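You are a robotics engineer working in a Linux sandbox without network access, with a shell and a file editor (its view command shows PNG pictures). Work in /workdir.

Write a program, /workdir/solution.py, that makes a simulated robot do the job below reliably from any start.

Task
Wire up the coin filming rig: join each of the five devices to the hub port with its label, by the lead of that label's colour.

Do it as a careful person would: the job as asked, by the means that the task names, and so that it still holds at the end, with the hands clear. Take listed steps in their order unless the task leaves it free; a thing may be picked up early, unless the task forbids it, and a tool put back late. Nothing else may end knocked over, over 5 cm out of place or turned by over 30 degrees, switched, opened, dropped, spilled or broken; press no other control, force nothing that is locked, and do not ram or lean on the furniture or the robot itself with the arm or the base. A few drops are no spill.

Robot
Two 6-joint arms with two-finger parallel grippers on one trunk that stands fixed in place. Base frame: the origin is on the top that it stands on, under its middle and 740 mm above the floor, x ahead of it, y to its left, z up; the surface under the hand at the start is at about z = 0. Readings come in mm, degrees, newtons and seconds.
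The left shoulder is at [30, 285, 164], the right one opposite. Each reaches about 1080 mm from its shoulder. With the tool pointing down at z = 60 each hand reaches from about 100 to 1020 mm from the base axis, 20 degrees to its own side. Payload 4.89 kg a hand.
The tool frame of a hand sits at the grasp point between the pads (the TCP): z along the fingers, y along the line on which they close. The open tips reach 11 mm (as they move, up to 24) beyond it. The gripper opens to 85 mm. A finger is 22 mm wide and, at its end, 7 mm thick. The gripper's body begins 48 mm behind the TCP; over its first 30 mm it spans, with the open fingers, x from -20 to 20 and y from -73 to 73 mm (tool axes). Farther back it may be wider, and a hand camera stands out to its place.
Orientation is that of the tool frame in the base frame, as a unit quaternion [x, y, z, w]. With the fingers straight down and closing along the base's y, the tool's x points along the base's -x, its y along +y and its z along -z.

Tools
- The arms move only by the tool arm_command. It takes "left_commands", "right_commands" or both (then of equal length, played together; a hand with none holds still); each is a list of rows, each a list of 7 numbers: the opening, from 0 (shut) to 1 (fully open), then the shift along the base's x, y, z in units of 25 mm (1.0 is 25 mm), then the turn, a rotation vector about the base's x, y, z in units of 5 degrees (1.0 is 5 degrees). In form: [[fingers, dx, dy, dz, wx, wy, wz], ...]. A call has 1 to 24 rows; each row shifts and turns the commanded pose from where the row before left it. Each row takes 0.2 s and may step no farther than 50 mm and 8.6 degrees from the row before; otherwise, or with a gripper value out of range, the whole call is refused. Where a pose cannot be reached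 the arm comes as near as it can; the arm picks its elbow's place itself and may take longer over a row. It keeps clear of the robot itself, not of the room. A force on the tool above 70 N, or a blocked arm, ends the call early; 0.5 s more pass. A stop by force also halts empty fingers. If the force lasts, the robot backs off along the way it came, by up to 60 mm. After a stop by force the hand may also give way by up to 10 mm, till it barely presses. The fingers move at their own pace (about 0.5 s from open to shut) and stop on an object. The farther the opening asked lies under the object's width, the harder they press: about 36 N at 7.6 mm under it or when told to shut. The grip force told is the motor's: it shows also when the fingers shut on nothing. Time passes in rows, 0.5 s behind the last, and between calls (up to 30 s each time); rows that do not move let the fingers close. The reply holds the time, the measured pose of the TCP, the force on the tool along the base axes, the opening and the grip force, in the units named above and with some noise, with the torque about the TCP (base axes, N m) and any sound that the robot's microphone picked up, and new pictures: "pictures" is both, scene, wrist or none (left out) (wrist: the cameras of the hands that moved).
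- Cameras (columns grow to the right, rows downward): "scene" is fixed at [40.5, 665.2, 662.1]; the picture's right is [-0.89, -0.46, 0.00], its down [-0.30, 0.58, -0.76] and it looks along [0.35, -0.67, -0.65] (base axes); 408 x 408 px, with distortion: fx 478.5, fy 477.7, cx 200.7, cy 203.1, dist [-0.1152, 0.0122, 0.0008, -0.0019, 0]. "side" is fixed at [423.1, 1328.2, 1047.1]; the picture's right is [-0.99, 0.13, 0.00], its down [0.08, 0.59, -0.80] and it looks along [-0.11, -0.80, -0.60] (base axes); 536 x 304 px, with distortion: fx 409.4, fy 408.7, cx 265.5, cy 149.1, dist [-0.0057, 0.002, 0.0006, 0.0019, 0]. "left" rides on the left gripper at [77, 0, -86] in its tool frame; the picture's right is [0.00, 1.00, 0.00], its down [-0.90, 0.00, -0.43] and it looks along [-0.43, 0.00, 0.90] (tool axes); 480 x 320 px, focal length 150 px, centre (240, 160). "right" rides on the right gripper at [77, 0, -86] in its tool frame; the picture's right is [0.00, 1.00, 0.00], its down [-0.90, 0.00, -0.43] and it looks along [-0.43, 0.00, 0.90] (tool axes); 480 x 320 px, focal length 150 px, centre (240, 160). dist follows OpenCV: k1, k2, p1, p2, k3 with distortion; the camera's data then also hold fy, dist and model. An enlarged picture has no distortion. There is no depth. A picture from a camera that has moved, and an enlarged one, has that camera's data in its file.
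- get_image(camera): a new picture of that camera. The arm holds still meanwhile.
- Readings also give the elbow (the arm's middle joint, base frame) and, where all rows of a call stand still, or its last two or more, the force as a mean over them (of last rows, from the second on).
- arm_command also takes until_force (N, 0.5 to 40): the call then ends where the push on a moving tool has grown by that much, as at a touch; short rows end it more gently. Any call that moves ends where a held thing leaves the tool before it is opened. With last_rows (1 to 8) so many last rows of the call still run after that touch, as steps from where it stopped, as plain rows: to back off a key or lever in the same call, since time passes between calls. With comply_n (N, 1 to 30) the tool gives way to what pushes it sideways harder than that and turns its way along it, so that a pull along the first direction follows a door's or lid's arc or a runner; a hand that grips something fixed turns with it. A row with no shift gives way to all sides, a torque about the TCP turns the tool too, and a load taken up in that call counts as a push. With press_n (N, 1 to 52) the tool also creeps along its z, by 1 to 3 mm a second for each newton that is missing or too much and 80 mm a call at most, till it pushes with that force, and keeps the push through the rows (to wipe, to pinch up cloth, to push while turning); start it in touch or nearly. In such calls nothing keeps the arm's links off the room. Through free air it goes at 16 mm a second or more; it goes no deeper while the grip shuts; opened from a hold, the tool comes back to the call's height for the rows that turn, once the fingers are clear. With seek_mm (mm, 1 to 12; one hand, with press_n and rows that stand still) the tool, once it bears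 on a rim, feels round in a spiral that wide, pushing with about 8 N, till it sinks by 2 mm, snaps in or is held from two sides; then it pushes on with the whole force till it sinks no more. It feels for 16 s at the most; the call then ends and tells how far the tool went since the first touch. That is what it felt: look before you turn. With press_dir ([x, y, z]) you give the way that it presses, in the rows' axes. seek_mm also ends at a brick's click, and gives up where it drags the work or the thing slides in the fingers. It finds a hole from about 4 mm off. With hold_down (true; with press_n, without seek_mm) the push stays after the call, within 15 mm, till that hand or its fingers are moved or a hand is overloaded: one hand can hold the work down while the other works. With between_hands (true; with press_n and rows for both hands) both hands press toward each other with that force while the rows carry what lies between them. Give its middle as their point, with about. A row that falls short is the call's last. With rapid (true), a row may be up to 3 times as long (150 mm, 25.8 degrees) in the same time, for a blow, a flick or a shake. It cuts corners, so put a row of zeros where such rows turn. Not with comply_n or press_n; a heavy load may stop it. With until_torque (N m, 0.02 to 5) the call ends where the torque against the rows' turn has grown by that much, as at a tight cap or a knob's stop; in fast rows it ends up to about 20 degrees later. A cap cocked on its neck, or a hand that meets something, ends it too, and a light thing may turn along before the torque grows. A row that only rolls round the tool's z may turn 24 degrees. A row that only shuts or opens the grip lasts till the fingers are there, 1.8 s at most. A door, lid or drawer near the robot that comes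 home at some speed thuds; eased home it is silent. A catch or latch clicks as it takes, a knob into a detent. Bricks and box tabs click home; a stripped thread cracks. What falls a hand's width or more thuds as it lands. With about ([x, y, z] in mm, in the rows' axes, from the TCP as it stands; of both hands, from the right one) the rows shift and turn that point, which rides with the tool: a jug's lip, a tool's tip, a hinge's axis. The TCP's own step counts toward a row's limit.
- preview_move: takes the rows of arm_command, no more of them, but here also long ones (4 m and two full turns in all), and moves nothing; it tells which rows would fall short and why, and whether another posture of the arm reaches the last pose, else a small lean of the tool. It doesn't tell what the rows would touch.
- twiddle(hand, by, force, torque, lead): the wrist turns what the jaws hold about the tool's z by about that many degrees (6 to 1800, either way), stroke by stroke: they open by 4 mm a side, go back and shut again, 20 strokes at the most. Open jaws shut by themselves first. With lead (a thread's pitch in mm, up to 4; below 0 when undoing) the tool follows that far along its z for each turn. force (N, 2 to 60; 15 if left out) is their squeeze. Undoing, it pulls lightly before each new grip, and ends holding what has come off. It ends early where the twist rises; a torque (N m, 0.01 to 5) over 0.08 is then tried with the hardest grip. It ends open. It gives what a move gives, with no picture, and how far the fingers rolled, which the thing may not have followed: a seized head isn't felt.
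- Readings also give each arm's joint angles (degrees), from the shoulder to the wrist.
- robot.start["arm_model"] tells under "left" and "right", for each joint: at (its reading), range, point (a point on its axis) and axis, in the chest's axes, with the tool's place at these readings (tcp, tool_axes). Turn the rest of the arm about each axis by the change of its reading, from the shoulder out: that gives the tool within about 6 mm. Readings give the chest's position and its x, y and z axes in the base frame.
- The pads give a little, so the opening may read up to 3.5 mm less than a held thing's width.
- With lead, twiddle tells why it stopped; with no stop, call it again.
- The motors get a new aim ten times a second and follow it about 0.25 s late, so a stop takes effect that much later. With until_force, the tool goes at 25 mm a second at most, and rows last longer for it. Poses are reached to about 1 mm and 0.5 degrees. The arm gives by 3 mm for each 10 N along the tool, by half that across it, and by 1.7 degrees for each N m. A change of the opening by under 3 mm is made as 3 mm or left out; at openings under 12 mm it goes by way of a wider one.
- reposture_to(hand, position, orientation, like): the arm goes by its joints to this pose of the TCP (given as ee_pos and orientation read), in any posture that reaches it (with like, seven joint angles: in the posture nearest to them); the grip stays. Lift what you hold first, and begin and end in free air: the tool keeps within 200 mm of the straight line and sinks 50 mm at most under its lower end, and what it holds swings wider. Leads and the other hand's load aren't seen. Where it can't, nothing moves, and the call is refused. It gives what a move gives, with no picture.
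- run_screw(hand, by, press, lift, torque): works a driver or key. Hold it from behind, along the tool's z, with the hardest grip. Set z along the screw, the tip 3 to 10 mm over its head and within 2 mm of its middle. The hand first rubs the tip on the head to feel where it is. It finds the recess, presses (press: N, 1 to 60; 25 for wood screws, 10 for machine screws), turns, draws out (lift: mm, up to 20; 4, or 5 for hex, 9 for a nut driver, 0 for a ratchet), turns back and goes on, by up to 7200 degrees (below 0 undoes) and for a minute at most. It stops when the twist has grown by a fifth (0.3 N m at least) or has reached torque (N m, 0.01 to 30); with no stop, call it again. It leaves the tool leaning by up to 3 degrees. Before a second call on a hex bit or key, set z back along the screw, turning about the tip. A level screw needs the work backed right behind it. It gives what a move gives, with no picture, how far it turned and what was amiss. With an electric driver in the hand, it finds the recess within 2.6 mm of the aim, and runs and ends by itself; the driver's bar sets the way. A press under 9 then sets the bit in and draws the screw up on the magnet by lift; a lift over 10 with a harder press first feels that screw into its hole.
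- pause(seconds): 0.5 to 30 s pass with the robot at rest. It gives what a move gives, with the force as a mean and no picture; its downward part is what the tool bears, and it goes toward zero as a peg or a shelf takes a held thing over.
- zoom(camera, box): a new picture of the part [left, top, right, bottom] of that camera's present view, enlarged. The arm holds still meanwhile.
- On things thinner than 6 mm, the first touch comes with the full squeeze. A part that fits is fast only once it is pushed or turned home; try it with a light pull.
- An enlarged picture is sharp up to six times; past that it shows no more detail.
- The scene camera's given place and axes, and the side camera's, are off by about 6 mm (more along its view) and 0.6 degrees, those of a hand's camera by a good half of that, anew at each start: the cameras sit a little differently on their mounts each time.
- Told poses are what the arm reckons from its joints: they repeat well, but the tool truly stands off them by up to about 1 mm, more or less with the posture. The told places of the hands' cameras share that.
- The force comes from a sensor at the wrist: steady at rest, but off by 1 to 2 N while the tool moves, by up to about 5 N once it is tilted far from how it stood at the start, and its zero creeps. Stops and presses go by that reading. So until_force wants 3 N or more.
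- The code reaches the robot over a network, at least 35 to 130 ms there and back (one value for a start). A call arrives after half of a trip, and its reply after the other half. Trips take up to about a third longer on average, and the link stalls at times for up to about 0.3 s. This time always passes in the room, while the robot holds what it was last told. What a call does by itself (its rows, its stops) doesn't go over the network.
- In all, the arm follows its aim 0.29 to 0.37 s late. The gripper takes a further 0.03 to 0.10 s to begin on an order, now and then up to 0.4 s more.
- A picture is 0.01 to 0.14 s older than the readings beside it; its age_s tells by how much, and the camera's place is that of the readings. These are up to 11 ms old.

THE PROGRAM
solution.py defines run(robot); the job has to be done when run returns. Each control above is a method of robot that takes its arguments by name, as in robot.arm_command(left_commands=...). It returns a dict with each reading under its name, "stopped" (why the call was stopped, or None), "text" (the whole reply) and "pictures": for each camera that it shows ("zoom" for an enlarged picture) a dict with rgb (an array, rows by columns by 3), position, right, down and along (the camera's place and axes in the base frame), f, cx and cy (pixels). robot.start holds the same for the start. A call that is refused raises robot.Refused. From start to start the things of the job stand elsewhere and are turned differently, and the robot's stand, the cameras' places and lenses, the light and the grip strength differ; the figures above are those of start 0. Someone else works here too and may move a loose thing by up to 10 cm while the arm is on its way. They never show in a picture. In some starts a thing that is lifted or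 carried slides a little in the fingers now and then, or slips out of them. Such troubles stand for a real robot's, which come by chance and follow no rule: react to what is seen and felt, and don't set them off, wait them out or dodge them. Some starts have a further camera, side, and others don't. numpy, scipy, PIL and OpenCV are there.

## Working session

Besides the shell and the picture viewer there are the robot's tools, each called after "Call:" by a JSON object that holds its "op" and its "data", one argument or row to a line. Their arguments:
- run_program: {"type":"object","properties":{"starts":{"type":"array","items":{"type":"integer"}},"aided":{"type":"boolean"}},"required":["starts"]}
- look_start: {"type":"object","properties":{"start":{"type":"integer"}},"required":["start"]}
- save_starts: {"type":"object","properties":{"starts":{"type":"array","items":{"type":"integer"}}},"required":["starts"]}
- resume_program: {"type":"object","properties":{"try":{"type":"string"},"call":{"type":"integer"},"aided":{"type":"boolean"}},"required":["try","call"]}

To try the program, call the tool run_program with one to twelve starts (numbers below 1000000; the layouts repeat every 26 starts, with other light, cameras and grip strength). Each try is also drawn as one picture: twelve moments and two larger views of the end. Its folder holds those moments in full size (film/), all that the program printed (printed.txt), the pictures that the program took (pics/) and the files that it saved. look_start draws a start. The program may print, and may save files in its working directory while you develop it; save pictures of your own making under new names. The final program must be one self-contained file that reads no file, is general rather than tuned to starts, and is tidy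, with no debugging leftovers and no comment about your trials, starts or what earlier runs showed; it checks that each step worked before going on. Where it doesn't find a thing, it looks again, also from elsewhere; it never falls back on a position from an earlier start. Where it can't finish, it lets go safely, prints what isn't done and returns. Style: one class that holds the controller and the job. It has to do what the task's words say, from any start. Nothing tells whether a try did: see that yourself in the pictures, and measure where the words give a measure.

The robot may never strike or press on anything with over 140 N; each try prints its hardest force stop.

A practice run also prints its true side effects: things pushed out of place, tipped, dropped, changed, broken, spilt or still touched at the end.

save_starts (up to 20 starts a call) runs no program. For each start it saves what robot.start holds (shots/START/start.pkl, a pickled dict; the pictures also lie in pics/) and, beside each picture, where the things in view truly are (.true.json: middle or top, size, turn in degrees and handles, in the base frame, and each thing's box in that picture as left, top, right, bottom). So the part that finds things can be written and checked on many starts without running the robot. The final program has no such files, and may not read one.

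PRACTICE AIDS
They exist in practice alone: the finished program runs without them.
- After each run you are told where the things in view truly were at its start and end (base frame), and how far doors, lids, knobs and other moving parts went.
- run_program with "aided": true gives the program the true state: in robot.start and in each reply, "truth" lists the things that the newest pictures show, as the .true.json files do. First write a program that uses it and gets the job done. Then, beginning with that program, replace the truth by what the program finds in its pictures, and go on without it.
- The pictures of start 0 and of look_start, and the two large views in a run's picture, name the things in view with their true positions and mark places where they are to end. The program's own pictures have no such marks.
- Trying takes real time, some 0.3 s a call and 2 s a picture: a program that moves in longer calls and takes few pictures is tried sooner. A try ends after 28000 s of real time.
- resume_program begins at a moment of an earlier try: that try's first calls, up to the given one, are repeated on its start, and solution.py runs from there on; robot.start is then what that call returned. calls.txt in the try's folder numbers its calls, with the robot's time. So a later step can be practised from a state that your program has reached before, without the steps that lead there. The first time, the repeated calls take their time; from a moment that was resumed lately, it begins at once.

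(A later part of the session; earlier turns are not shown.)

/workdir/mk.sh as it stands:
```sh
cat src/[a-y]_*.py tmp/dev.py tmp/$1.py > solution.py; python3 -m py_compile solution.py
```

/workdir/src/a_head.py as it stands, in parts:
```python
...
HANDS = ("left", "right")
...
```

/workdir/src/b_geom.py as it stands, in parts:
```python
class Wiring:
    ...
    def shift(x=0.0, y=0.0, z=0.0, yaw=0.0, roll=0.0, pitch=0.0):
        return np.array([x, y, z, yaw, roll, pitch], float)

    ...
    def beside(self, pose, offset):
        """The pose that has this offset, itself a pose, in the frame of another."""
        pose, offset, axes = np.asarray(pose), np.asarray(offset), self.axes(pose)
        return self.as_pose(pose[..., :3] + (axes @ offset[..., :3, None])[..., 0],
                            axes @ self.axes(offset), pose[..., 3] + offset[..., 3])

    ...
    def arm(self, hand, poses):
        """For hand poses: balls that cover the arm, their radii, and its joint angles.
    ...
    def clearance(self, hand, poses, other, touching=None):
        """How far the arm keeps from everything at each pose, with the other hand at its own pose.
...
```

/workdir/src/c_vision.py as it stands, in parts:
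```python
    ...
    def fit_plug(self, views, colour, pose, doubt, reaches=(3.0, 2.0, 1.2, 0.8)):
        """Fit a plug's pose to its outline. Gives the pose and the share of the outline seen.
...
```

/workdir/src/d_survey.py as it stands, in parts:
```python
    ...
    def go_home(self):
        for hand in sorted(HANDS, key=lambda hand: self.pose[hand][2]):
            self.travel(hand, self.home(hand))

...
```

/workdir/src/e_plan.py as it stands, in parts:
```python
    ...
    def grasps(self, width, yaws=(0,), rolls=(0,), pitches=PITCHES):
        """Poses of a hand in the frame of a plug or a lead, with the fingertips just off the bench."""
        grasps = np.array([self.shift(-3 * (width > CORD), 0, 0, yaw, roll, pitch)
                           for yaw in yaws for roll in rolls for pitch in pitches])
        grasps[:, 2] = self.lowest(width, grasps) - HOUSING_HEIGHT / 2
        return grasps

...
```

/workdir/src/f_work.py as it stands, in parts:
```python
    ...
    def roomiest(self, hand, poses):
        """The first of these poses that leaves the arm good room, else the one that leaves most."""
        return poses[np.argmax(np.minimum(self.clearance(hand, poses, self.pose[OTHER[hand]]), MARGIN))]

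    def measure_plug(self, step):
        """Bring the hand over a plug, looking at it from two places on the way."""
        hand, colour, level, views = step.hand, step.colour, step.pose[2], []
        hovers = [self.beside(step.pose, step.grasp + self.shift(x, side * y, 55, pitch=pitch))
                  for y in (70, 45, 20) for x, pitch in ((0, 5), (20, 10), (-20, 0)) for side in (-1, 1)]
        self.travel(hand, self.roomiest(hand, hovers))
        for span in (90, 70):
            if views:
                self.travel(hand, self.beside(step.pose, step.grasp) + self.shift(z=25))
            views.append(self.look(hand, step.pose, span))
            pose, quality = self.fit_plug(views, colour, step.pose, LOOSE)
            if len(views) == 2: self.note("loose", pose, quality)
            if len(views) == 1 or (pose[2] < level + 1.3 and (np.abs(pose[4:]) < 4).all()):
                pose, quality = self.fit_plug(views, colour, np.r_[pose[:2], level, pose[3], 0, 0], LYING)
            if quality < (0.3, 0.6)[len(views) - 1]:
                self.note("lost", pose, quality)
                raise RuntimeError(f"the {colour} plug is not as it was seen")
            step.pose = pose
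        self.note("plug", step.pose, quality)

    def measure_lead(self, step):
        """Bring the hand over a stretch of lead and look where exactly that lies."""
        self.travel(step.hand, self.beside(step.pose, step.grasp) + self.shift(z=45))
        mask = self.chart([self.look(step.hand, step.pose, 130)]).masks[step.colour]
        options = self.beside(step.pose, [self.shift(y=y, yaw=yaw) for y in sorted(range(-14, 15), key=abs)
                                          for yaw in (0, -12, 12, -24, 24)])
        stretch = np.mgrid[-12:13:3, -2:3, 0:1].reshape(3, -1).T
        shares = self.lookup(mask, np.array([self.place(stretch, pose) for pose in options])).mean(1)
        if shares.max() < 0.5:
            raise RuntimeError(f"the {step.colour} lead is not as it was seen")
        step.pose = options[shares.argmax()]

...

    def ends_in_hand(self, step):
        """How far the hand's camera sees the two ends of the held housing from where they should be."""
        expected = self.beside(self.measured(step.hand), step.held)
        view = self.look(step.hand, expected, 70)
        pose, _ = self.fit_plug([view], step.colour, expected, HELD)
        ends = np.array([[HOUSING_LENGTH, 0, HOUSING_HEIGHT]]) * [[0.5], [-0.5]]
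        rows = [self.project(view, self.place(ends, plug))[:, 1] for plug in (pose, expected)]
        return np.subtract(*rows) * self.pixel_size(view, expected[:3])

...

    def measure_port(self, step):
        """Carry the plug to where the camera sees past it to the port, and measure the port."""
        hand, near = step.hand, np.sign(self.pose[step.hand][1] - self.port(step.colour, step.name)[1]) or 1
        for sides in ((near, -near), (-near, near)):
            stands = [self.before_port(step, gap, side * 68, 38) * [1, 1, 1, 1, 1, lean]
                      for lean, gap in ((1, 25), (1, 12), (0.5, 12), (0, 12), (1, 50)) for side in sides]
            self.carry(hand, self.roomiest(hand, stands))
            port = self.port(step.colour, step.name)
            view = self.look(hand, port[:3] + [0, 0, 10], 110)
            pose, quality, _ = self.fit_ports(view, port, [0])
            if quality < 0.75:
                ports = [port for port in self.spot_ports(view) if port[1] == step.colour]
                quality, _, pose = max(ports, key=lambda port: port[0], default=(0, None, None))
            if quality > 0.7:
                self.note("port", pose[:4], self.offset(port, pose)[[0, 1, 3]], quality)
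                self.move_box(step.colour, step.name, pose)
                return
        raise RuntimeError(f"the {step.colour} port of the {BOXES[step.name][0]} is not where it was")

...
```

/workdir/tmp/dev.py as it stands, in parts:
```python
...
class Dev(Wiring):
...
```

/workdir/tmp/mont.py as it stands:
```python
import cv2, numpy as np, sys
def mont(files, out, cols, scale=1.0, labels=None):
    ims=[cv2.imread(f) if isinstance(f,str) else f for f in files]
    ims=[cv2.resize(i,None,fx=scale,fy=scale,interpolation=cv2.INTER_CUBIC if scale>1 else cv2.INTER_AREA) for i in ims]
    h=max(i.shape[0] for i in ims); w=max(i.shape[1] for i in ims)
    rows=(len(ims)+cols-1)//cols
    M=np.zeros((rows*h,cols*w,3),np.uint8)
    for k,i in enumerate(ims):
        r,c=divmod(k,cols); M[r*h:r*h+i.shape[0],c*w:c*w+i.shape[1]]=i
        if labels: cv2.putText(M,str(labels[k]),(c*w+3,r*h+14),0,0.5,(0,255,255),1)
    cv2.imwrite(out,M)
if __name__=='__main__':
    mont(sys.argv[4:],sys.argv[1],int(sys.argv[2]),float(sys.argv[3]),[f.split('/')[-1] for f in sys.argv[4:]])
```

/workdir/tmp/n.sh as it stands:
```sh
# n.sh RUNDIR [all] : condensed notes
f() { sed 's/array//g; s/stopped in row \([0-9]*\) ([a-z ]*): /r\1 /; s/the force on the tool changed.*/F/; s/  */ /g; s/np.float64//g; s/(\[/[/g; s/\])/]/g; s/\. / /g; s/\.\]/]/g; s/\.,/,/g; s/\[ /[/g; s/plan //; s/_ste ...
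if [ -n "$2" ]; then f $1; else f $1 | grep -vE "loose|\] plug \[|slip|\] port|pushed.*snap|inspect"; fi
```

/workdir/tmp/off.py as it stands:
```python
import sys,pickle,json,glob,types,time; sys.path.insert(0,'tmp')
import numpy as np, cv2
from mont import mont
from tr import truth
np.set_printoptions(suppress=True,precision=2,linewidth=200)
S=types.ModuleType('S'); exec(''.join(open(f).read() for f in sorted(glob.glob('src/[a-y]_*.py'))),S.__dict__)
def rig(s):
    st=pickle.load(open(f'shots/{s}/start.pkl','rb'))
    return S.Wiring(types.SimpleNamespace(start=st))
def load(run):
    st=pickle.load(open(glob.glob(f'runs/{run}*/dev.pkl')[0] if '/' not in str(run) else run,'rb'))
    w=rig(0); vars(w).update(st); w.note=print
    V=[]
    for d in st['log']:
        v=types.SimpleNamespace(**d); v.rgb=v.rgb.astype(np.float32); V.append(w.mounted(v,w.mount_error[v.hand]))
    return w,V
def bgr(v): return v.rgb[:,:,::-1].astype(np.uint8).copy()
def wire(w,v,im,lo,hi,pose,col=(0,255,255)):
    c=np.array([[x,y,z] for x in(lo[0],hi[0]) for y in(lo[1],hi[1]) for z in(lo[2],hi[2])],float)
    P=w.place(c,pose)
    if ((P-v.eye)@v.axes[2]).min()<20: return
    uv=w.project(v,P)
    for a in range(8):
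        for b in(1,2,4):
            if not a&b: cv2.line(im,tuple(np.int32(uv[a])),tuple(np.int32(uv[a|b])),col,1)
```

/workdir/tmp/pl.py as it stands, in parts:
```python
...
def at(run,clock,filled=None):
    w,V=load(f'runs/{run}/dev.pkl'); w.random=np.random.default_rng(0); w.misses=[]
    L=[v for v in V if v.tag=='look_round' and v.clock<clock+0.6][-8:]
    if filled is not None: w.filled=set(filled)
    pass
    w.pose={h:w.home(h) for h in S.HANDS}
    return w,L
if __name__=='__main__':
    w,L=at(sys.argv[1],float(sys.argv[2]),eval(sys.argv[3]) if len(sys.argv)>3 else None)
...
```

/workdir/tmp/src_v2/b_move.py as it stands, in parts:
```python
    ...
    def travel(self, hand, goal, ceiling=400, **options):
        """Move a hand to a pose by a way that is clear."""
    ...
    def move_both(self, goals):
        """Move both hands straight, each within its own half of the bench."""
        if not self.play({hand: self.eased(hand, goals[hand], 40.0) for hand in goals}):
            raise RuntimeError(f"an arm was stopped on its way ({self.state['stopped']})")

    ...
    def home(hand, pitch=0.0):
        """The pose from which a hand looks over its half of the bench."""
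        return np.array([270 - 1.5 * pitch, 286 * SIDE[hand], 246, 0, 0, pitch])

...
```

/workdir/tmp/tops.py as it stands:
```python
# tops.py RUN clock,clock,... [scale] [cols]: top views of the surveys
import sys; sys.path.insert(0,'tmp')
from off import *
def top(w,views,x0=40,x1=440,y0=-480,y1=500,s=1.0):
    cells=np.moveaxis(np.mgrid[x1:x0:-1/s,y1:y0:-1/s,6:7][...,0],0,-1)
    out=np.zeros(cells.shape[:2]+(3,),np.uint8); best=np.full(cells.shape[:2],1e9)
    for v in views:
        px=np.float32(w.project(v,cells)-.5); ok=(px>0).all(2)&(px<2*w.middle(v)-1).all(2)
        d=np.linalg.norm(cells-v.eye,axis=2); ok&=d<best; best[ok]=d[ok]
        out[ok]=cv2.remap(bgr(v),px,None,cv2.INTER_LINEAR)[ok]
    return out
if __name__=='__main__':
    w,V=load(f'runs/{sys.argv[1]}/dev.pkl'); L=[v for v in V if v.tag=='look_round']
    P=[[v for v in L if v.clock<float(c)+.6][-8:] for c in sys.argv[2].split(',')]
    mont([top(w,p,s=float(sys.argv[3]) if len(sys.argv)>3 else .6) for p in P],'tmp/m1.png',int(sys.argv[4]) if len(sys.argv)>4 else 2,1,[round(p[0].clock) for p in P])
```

View /workdir/tmp/m1.png

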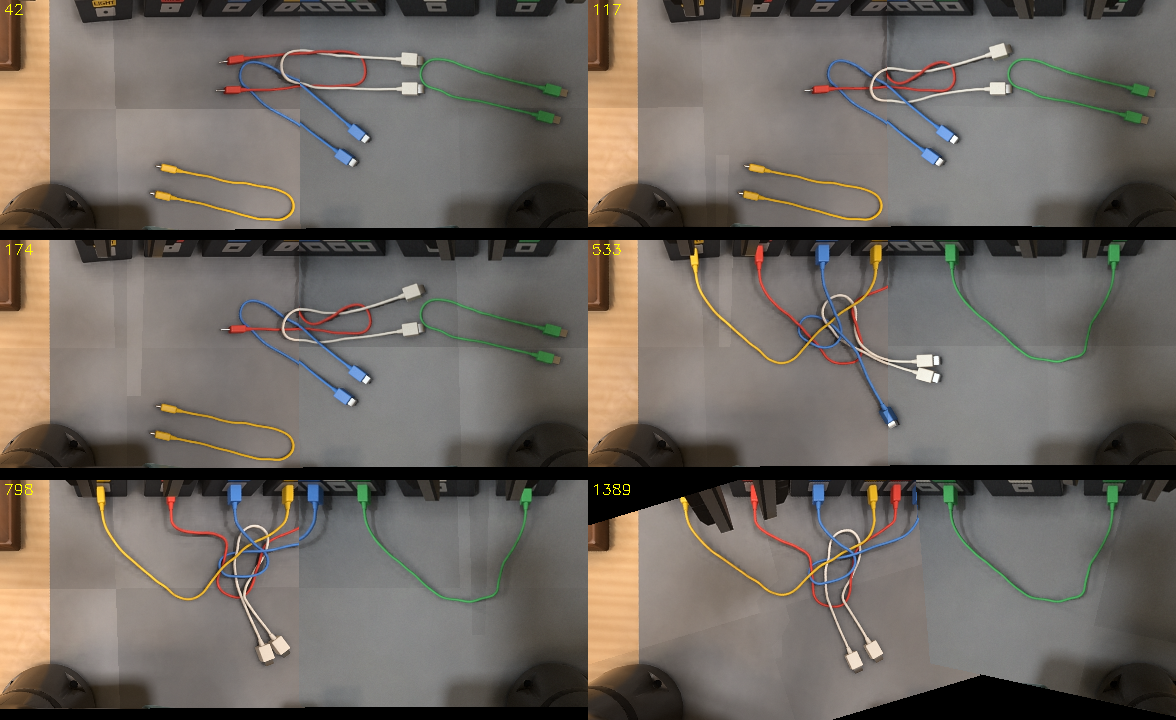

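```bash
cd /workdir && cat > tmp/fails.py <<'EOF'
# fails.py PATTERN run... : the last picture before each matching setback
import sys,re; sys.path.insert(0,'tmp')
from off import *
def before(run,pat):
    w,V=load(f'runs/{run}/dev.pkl'); out=[]
    for l in open(f'runs/{run}/notes.txt'):
        if 'SETBACK' in l and re.search(pat,l):
            c=float(l[1:l.index(']')]); i=[i for i,v in enumerate(V) if v.clock<c+.55 and v.tag in('measure_plug','measure_lead','ends_in_hand','measure_port')][-1]
            out.append((w,V,i,c))
    return out
if __name__=='__main__':
    ims=[];lab=[]
    for run in sys.argv[3:]:
        for w,V,i,c in before(run,sys.argv[1])[:int(sys.argv[2])]: ims.append(bgr(V[i]));lab.append(f'{run[4:]} {c:.0f} #{i}')
    mont(ims,'tmp/m1.png',4,.66,lab)
EOF
python3 tmp/fails.py "white.*not as" 5 028_start14 028_start2 028_start10
```

```text
(no output)
```

View /workdir/tmp/m1.png

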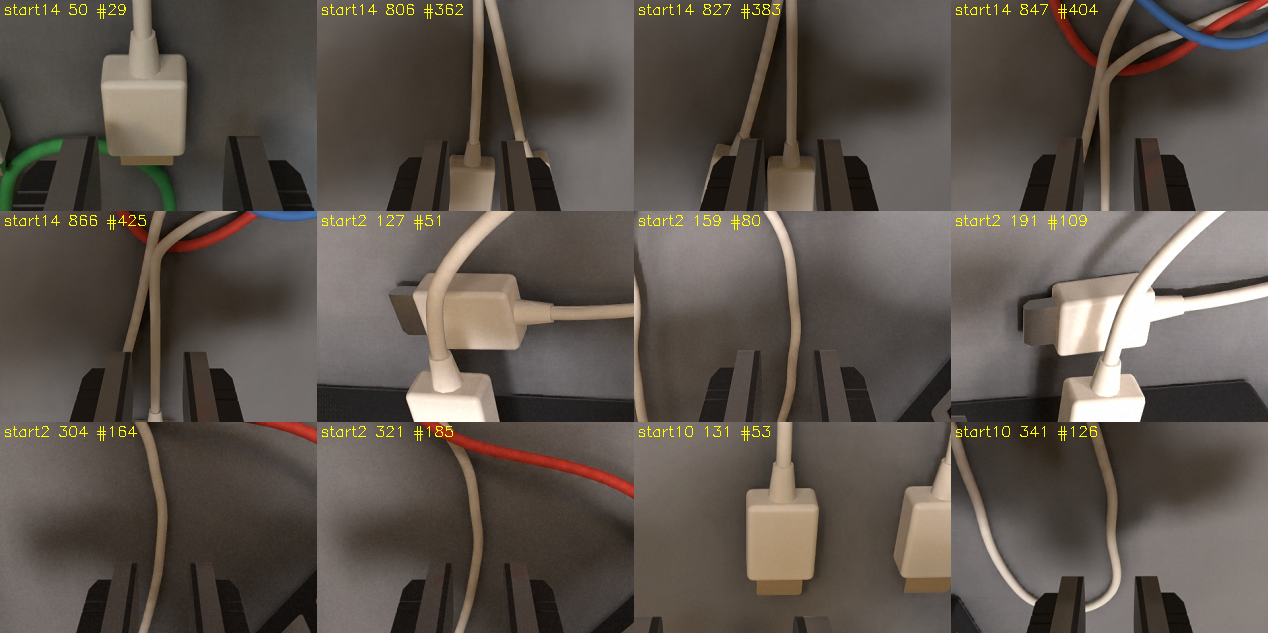

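```bash
cd /workdir && grep -B2 "^\[131\] SETBACK" runs/028_start10/notes.txt | cut -c1-150; grep -B3 "^\[50\] SETBACK" runs/028_start14/notes.txt | cut -c1-150; cat > tmp/t3.py <<'EOF'
import sys; sys.path.insert(0,'tmp')
from off import *
ims=[]
for run,i,guess in (('028_start14',29,[344,-180,6,-94,0,0]),('028_start10',53,None)):
    w,V=load(f'runs/{run}/dev.pkl')
    if guess is None:
        import re
        l=[l for l in open(f'runs/{run}/notes.txt') if 'plan' in l and float(l[1:l.index(']')])<131][-1]
        g=[float(x) for x in re.search(r'\] plan \w+ \w+ \w+ \[(.*?)\]',l).group(1).split()]; guess=[g[0],g[1],6,g[2],0,0]
    vs=[v for v in V[i-1:i+1] if v.tag=='measure_plug']; print(len(vs),guess)
    pose=np.array(guess,float)
    for k in range(1,len(vs)+1):
        p,q=w.fit_plug(vs[:k],'white',pose,S.LOOSE); print('loose',p,q)
        pose,q=w.fit_plug(vs[:k],'white',np.r_[p[:2],6,p[3],0,0],S.LYING); print('lying',pose,q)
    for v in vs:
        im=bgr(v); wire(w,v,im,[-13,-10,-6],[13,10,6],pose); wire(w,v,im,[-13,-10,-6],[13,10,6],np.array(guess,float),(255,0,0)); ims.append(im)
mont(ims,'tmp/m1.png',4,.66)
EOF
python3 tmp/t3.py
```

```text
[124] plan plug_step white white [ 336. -238.  -93.] 1.88 0.0 (20, 'right', array([  0.,   0., -15.]), array([270., 286.]), array([ 336., -238.,  -93.
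[131] lost [ 337.76 -239.62    5.99  -91.94   -0.01    0.  ] 0.18
[131] SETBACK the white plug is not as it was seen
[42] plan plug_step white hub [ 344. -180.  -94.] 1.96 0.0 (20, 'right', array([  0.,   0., -15.]), array([270., 286.]), array([ 344., -180.,  -94.]),
[50] loose [ 344.22 -183.84    5.54  -95.27   -1.97   -0.89] 0.31
[50] lost [ 343.99 -183.63    5.93  -93.9    -0.21    0.46] 0.32
[50] SETBACK the white plug is not as it was seen
2 [344, -180, 6, -94, 0, 0]
loose [ 344.12 -183.88    5.77  -94.     -1.63    2.15] 0.4057971014492754
lying [ 343.99 -183.61    5.98  -94.16   -0.2     0.22] 0.42028985507246375
loose [ 344.   -183.76    5.97  -93.73   -0.85    2.16] 0.30597014925373134
lying [ 343.98 -183.61    5.94  -93.89   -0.21    0.46] 0.3208955223880597
1 [336.0, -238.0, 6, -93.0, 0, 0]
loose [ 337.69 -239.46    6.19  -92.62   -0.86   -0.05] 0.1791044776119403
lying [ 337.75 -239.61    6.    -91.94   -0.01    0.  ] 0.1791044776119403
```

View /workdir/tmp/m1.png

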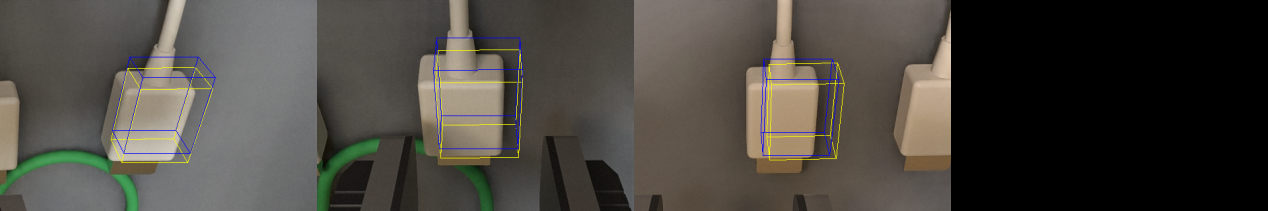

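```bash
cd /workdir && sh tmp/n.sh 028_start1 | cut -c1-125 | grep -v "blocked" | awk -F'[][]' '$2>440 && $2<1000'; python3 tmp/tops.py 028_start1 490,590,700,820,960,1130; cp tmp/m1.png tmp/m2.png; python3 tmp/fails.py "yellow" 8 028_start1; python3 -c "
import cv2,numpy as np
a,b=cv2.imread('tmp/m2.png'),cv2.imread('tmp/m1.png'); b=cv2.resize(b,None,fx=a.shape[1]/b.shape[1],fy=a.shape[1]/b.shape[1]); cv2.imwrite('tmp/m1.png',np.vstack([a,b]))"
```

```text
[470] shift yellow hub [286 439 117] 2.4 0.0 None
[470] plug yellow yellow [255 329 132] 2.4 0.0 (12 right [0 0 -4] [560 300] [255 329 132] [316 423 11])
[529] shift yellow hub [286 439 -243] 2.33 0.06 (5 right [180 0 0] [560 300] [324 403 -197] [284 235 -154])
[580] shift yellow hub [320 343 -157] 1.67 0.22 (12 right [180 8 -10] [380 340] [320 343 -157] [293 135 -87])
[596] lost [318.6 348.72 1.78 -165.55 5.3 -3.32] 0.38
[596] SETBACK the yellow plug is not as it was seen
[622] SETBACK something lies beside the red lead
[631] shift yellow hub [316 346 -122] 1.32 0.08 (12 right [180 0 -20] [380 340] [316 346 -122] [228 207 -122])
[643] SETBACK the right arm has no clear way
[660] shift yellow hub [316 346 -124] 1.39 0.1 (12 right [180 0 -20] [380 340] [316 346 -124] [246 243 -124])
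[672] SETBACK the right arm has no clear way
[689] plug yellow hub [265 268 -162] 1.87 0.04 (12 left [0 0 -15] [270 -286] [265 268 -162] [337 137 -0])
[701] SETBACK the left arm was stopped on its way (None)
[718] plug yellow hub [265 266 -170] 1.96 0.04 (12 left [0 0 -15] [270 -286] [265 266 -170] [337 136 -0])
[726] SETBACK the left arm has no clear way
[741] shift yellow hub [265 266 -170] 1.96 0.04 (5 left [0 0 20] [270 -286] [309 293 -114] [277 245 -107])
[770] shift yellow hub [309 328 -171] 1.56 0.52 (12 left [180 0 10] [270 -286] [309 328 -171] [265 211 -128])
[774] lost [315.89 328.2 6 -156.67 0.02 -0 ] 0.09
[774] SETBACK the yellow plug is not as it was seen
[784] shift yellow hub [310 328 -171] 1.51 0.53 (12 left [180 0 10] [270 -286] [310 328 -171] [266 211 -127])
[788] lost [310.88 328.33 6 -160.59 0.03 -0.02] 0.09
[788] SETBACK the yellow plug is not as it was seen
[798] shift yellow hub [309 328 -171] 1.59 0.52 (12 left [180 0 10] [270 -286] [309 328 -171] [263 212 -128])
[802] lost [314.13 328.29 6 -157.35 0.02 -0 ] 0.09
[802] SETBACK the yellow plug is not as it was seen
[812] plug yellow hub [237 253 -174] 1.93 0.0 (12 left [0 0 -15] [270 -286] [237 253 -174] [337 136 -0])
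[823] SETBACK the left arm was stopped on its way (None)
[837] plug yellow hub [237 253 -173] 1.89 0.0 (12 left [0 0 -15] [270 -286] [237 253 -173] [337 136 -0])
[849] SETBACK the left arm was stopped on its way (None)
[863] shift yellow hub [237 253 -173] 1.89 0.0 (5 left [0 0 -10] [270 -286] [285 269 -123] [277 220 -110])
[869] SETBACK the yellow lead is not as it was seen
[881] shift yellow hub [238 252 -181] 1.97 0.0 (5 left [0 0 -10] [270 -286] [285 270 -128] [270 221 -115])
[888] SETBACK the yellow lead is not as it was seen
[900] shift yellow hub [237 253 -173] 1.89 0.0 (5 left [0 0 10] [270 -286] [290 284 -98] [298 235 -88])
[929] plug yellow hub [265 249 -155] 2.18 0.07 (12 left [0 0 -15] [270 -286] [265 249 -155] [337 136 -0])
[940] SETBACK the left arm was stopped on its way (None)
[954] shift yellow hub [265 249 -154] 2.16 0.07 (12 left [0 0 -20] [270 -286] [265 249 -154] [211 222 -154])
[966] SETBACK the left arm was stopped on its way (None)
[980] shift yellow hub [265 249 -155] 2.22 0.07 (12 left [0 0 -20] [270 -286] [265 249 -155] [211 223 -155])
[992] SETBACK the left arm was stopped on its way (None)
```

View /workdir/tmp/m1.png

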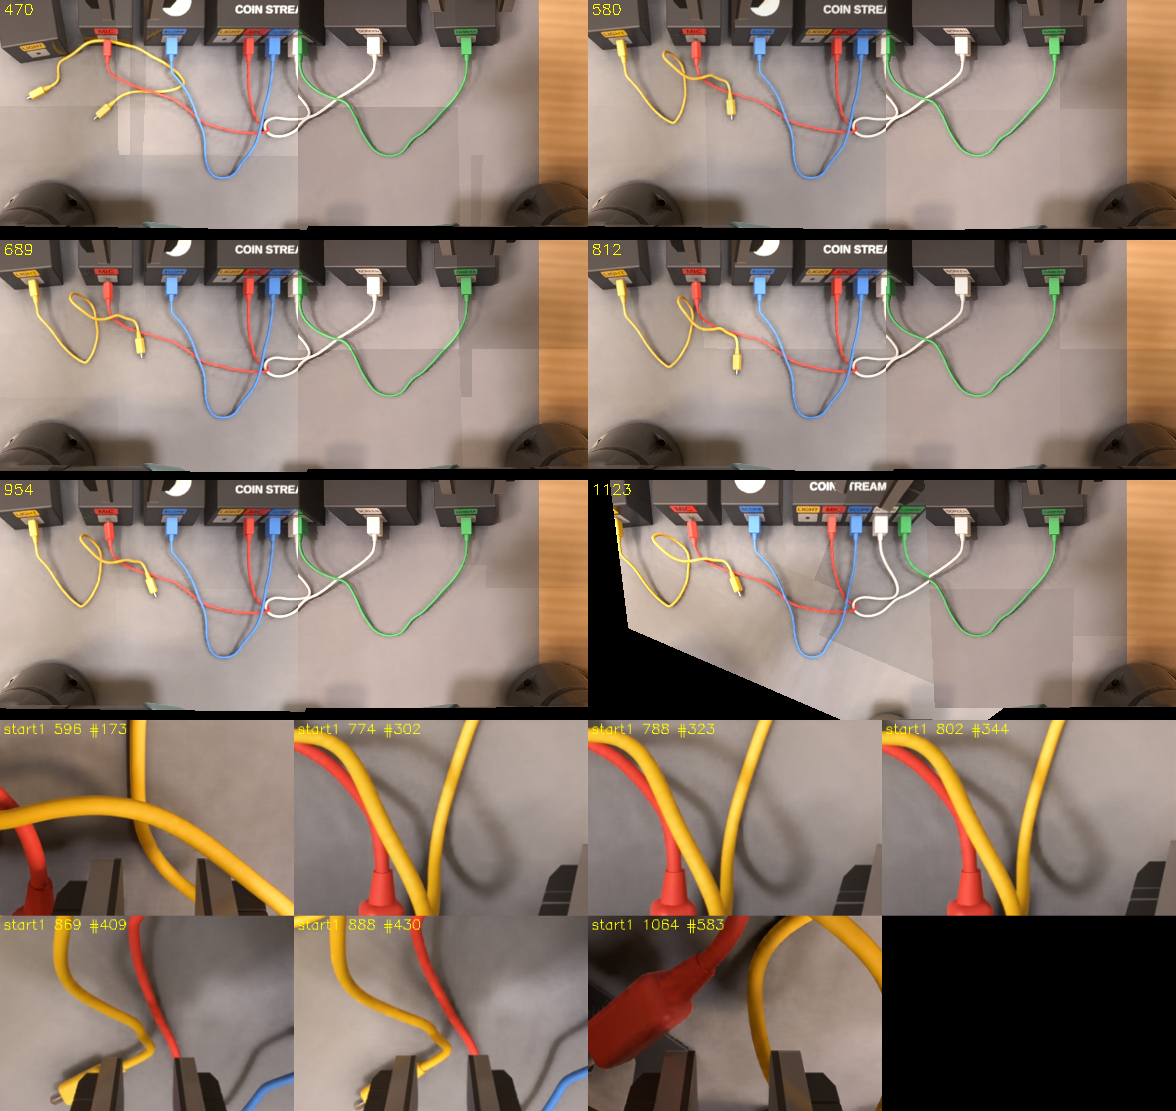

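```bash
cd /workdir && cat > tmp/x6.py <<'EOF'
def run(robot):
    w = Dev(robot)
    w.boxes = resumed_boxes
    w.bench = np.array([365., 60])
    w.move_both({hand: [w.shift(*w.pose[hand][:2], 330), w.home(hand) + w.shift(z=70)] for hand in HANDS})
    w.go_home()
    w.opening['left'] = 19
    for pose in ([237,253,6,-173,0,0],[265,249,6,-155,0,0],[265,268,6,-162,0,0]):
        step = SimpleNamespace(hand='left', pose=np.array(pose,float), grasp=w.grasps(12)[2])
        hovers = [w.beside(step.pose, step.grasp + w.shift(x, side * y, 55, pitch=pitch))
                  for y in (70, 45, 20) for x, pitch in ((0, 5), (20, 10), (-20, 0)) for side in (-1, 1)]
        for goal in (w.roomiest('left', hovers), w.beside(step.pose, step.grasp) + w.shift(z=25), w.beside(step.pose, step.grasp) + w.shift(z=14)):
            try: w.travel('left', goal)
            except RuntimeError as e: print(e)
            print(goal.round(), w.arm('left', goal)[2].round(), w.clearance('left', goal, w.pose['right']).round(), np.round(w.state['left_joint angles']), {k: v for k, v in w.state.items() if 'reach' in k or 'short' in k})
        w.go_home()
resumed_boxes = pickle.load(open('/workdir/runs/028_start1/dev.pkl','rb'))['boxes']
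EOF
sh mk.sh x6
```

```text
(no output)
```

Call:
{"op": "run_program", "data": {
  "starts": [1]
}}

```text
start 1: the program ran to its end; ended at 55 s after 21 calls; force stops 0; side effects: none; picture: runs/029_start1/film.png
truly, at the start (base frame, mm): yellow lead middle [313.0, 328.0, 10.0]; yellow plug middle [246.0, 415.0, 6.0], turned 28.0 degrees; yellow plug middle [287.0, 437.0, 6.0], turned 28.0 degrees; red lead middle [213.0, 174.0, 6.0]; red plug middle [175.0, 297.0, 6.0], turned 2.0 degrees; red plug middle [223.0, 305.0, 6.0], turned 7.0 degrees; blue lead middle [200.0, 174.0, 3.0]; blue plug middle [115.0, 79.0, 6.0], turned 150.0 degrees; blue plug middle [154.0, 55.0, 6.0], turned 151.0 degrees; white lead middle [266.0, 51.0, 4.0]; white plug middle [242.0, -71.0, 7.0], turned 177.0 degrees; white plug middle [282.0, -77.0, 6.0], turned 176.0 degrees; green lead middle [222.0, -89.0, 3.0]; green plug middle [138.0, -188.0, 6.0], turned 151.0 degrees; green plug middle [178.0, -212.0, 6.0], turned 150.0 degrees; preview monitor middle [398.0, -134.0, 91.0], turned -90.0 degrees
truly, at the end (base frame, mm): yellow lead middle [313.0, 328.0, 10.0]; yellow plug middle [246.0, 415.0, 6.0], turned 28.0 degrees; yellow plug middle [287.0, 437.0, 6.0], turned 28.0 degrees; red lead middle [213.0, 174.0, 6.0]; red plug middle [175.0, 297.0, 6.0], turned 2.0 degrees; red plug middle [223.0, 305.0, 6.0], turned 7.0 degrees; blue lead middle [200.0, 174.0, 3.0]; blue plug middle [115.0, 79.0, 6.0], turned 150.0 degrees; blue plug middle [154.0, 55.0, 6.0], turned 151.0 degrees; white lead middle [266.0, 51.0, 4.0]; white plug middle [242.0, -71.0, 7.0], turned 177.0 degrees; white plug middle [282.0, -77.0, 6.0], turned 176.0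 degrees; green lead middle [222.0, -89.0, 3.0]; green plug middle [138.0, -188.0, 6.0], turned 151.0 degrees; green plug middle [178.0, -212.0, 6.0], turned 150.0 degrees; video camera middle [404.0, -277.0, 110.0], turned -87.0 degrees
[ 229.  181.   59. -173.    0.   -5.] [[  25.  -20.  146.  122.   87. -148.]] [46.] [  25.  -19.    0.  146.  122.   87. -148.] {}
[ 240.  253.   29. -173.    0.  -15.] [[   5.  -18.  149.  116.   87. -168.]] [17.] [   6.  -18.    0.  149.  116.   87. -168.] {}
[ 240.  253.   18. -173.    0.  -15.] [[   5.  -16.  150.  119.   87. -168.]] [17.] [   6.  -16.    0.  150.  120.   87. -168.] {}
[ 256.  322.   59. -155.    0.  -15.] [[ -15.  -29.  149.  105.   87. -170.]] [31.] [ -15.  -29.    0.  149.  105.   88. -170.] {}
[ 268.  250.   29. -155.    0.  -15.] [[   1.  -15.  148.  119.   83. -154.]] [21.] [   2.  -15.    0.  148.  119.   83. -154.] {}
[ 268.  250.   18. -155.    0.  -15.] [[   1.  -13.  149.  122.   83. -154.]] [21.] [   2.  -13.    0.  149.  122.   83. -154.] {}
[ 262.  288.   59. -162.    0.  -10.] [[  -4.  -28.  149.  111.   88. -166.]] [29.] [  -4.  -28.    0.  149.  112.   88. -166.] {}
[ 268.  269.   29. -162.    0.  -15.] [[  -1.  -16.  148.  118.   86. -163.]] [16.] [  -1.  -16.    0.  148.  118.   86. -163.] {}
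[ 268.  269.   18. -162.    0.  -15.] [[  -1.  -14.  149.  120.   86. -163.]] [16.] [  -1.  -14.    0.  149.  121.   86. -163.] {}
```

```bash
cd /workdir && sh tmp/n.sh 028_start1 all | awk -F'[][]' '($2>688 && $2<727)||($2>811&&$2<824)||($2>928&&$2<967)||($2>630&&$2<644)' | grep -v inspect | cut -c1-120; python3 - <<'EOF'
import sys; sys.path.insert(0,'tmp')
from off import *
w,V=load('runs/028_start1/dev.pkl')
mont([bgr([v for v in V if v.tag=='measure_plug' and v.clock<c][-1]) for c in (701,823,940)],'tmp/m1.png',3,.7)
EOF
sh tmp/n.sh 028_start10 all | awk -F'[][]' '($2>452 && $2<476)' | grep -v inspect | cut -c1-120
```

```text
[631] shift yellow hub [316 346 -122] 1.32 0.08 (12 right [180 0 -20] [380 340] [316 346 -122] [228 207 -122])
[643] SETBACK the right arm has no clear way
[689] plug yellow hub [265 268 -162] 1.87 0.04 (12 left [0 0 -15] [270 -286] [265 268 -162] [337 137 -0])
[699] loose [263.44 267.54 8.42 -172.7 6.42 1.53] 0.69
[699] plug [263.44 267.54 8.42 -172.7 6.42 1.53] 0.69
[701] SETBACK the left arm was stopped on its way (None)
[718] plug yellow hub [265 266 -170] 1.96 0.04 (12 left [0 0 -15] [270 -286] [265 266 -170] [337 136 -0])
[726] SETBACK the left arm has no clear way
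[812] plug yellow hub [237 253 -174] 1.93 0.0 (12 left [0 0 -15] [270 -286] [237 253 -174] [337 136 -0])
[822] loose [236.81 252.73 7.82 -180.82 26.47 0.02] 0.99
[822] plug [236.81 252.73 7.82 -180.82 26.47 0.02] 0.99
[823] SETBACK the left arm was stopped on its way (None)
[929] plug yellow hub [265 249 -155] 2.18 0.07 (12 left [0 0 -15] [270 -286] [265 249 -155] [337 136 -0])
[938] loose [263.87 248.12 7.57 -159.23 22.72 0.95] 1.0
[938] plug [263.87 248.12 7.57 -159.23 22.72 0.95] 1.0
[940] SETBACK the left arm was stopped on its way (None)
[954] shift yellow hub [265 249 -154] 2.16 0.07 (12 left [0 0 -20] [270 -286] [265 249 -154] [211 222 -154])
[965] loose [264.13 247.98 7.74 -159.13 24.26 0.35] 0.99
[965] plug [264.13 247.98 7.74 -159.13 24.26 0.35] 0.99
[966] SETBACK the left arm was stopped on its way (None)
[457] pushed [0.11 0.48 0.13 0.14 0.18 0.54] snap [-2.1 -0.9 -0.2]
[465] shift green hub [173 -291 -57] 2.4 0.03 (5 left [0 0 -20] [330 -640] [143 -245 -57] [295 -162 -14])
[465] SETBACK the right arm has no clear way
[475] shift green hub [173 -291 -57] 2.4 0.03 (5 left [0 0 -20] [330 -640] [134 -232 -57] [283 -150 -22])
[475] SETBACK the right arm has no clear way
```

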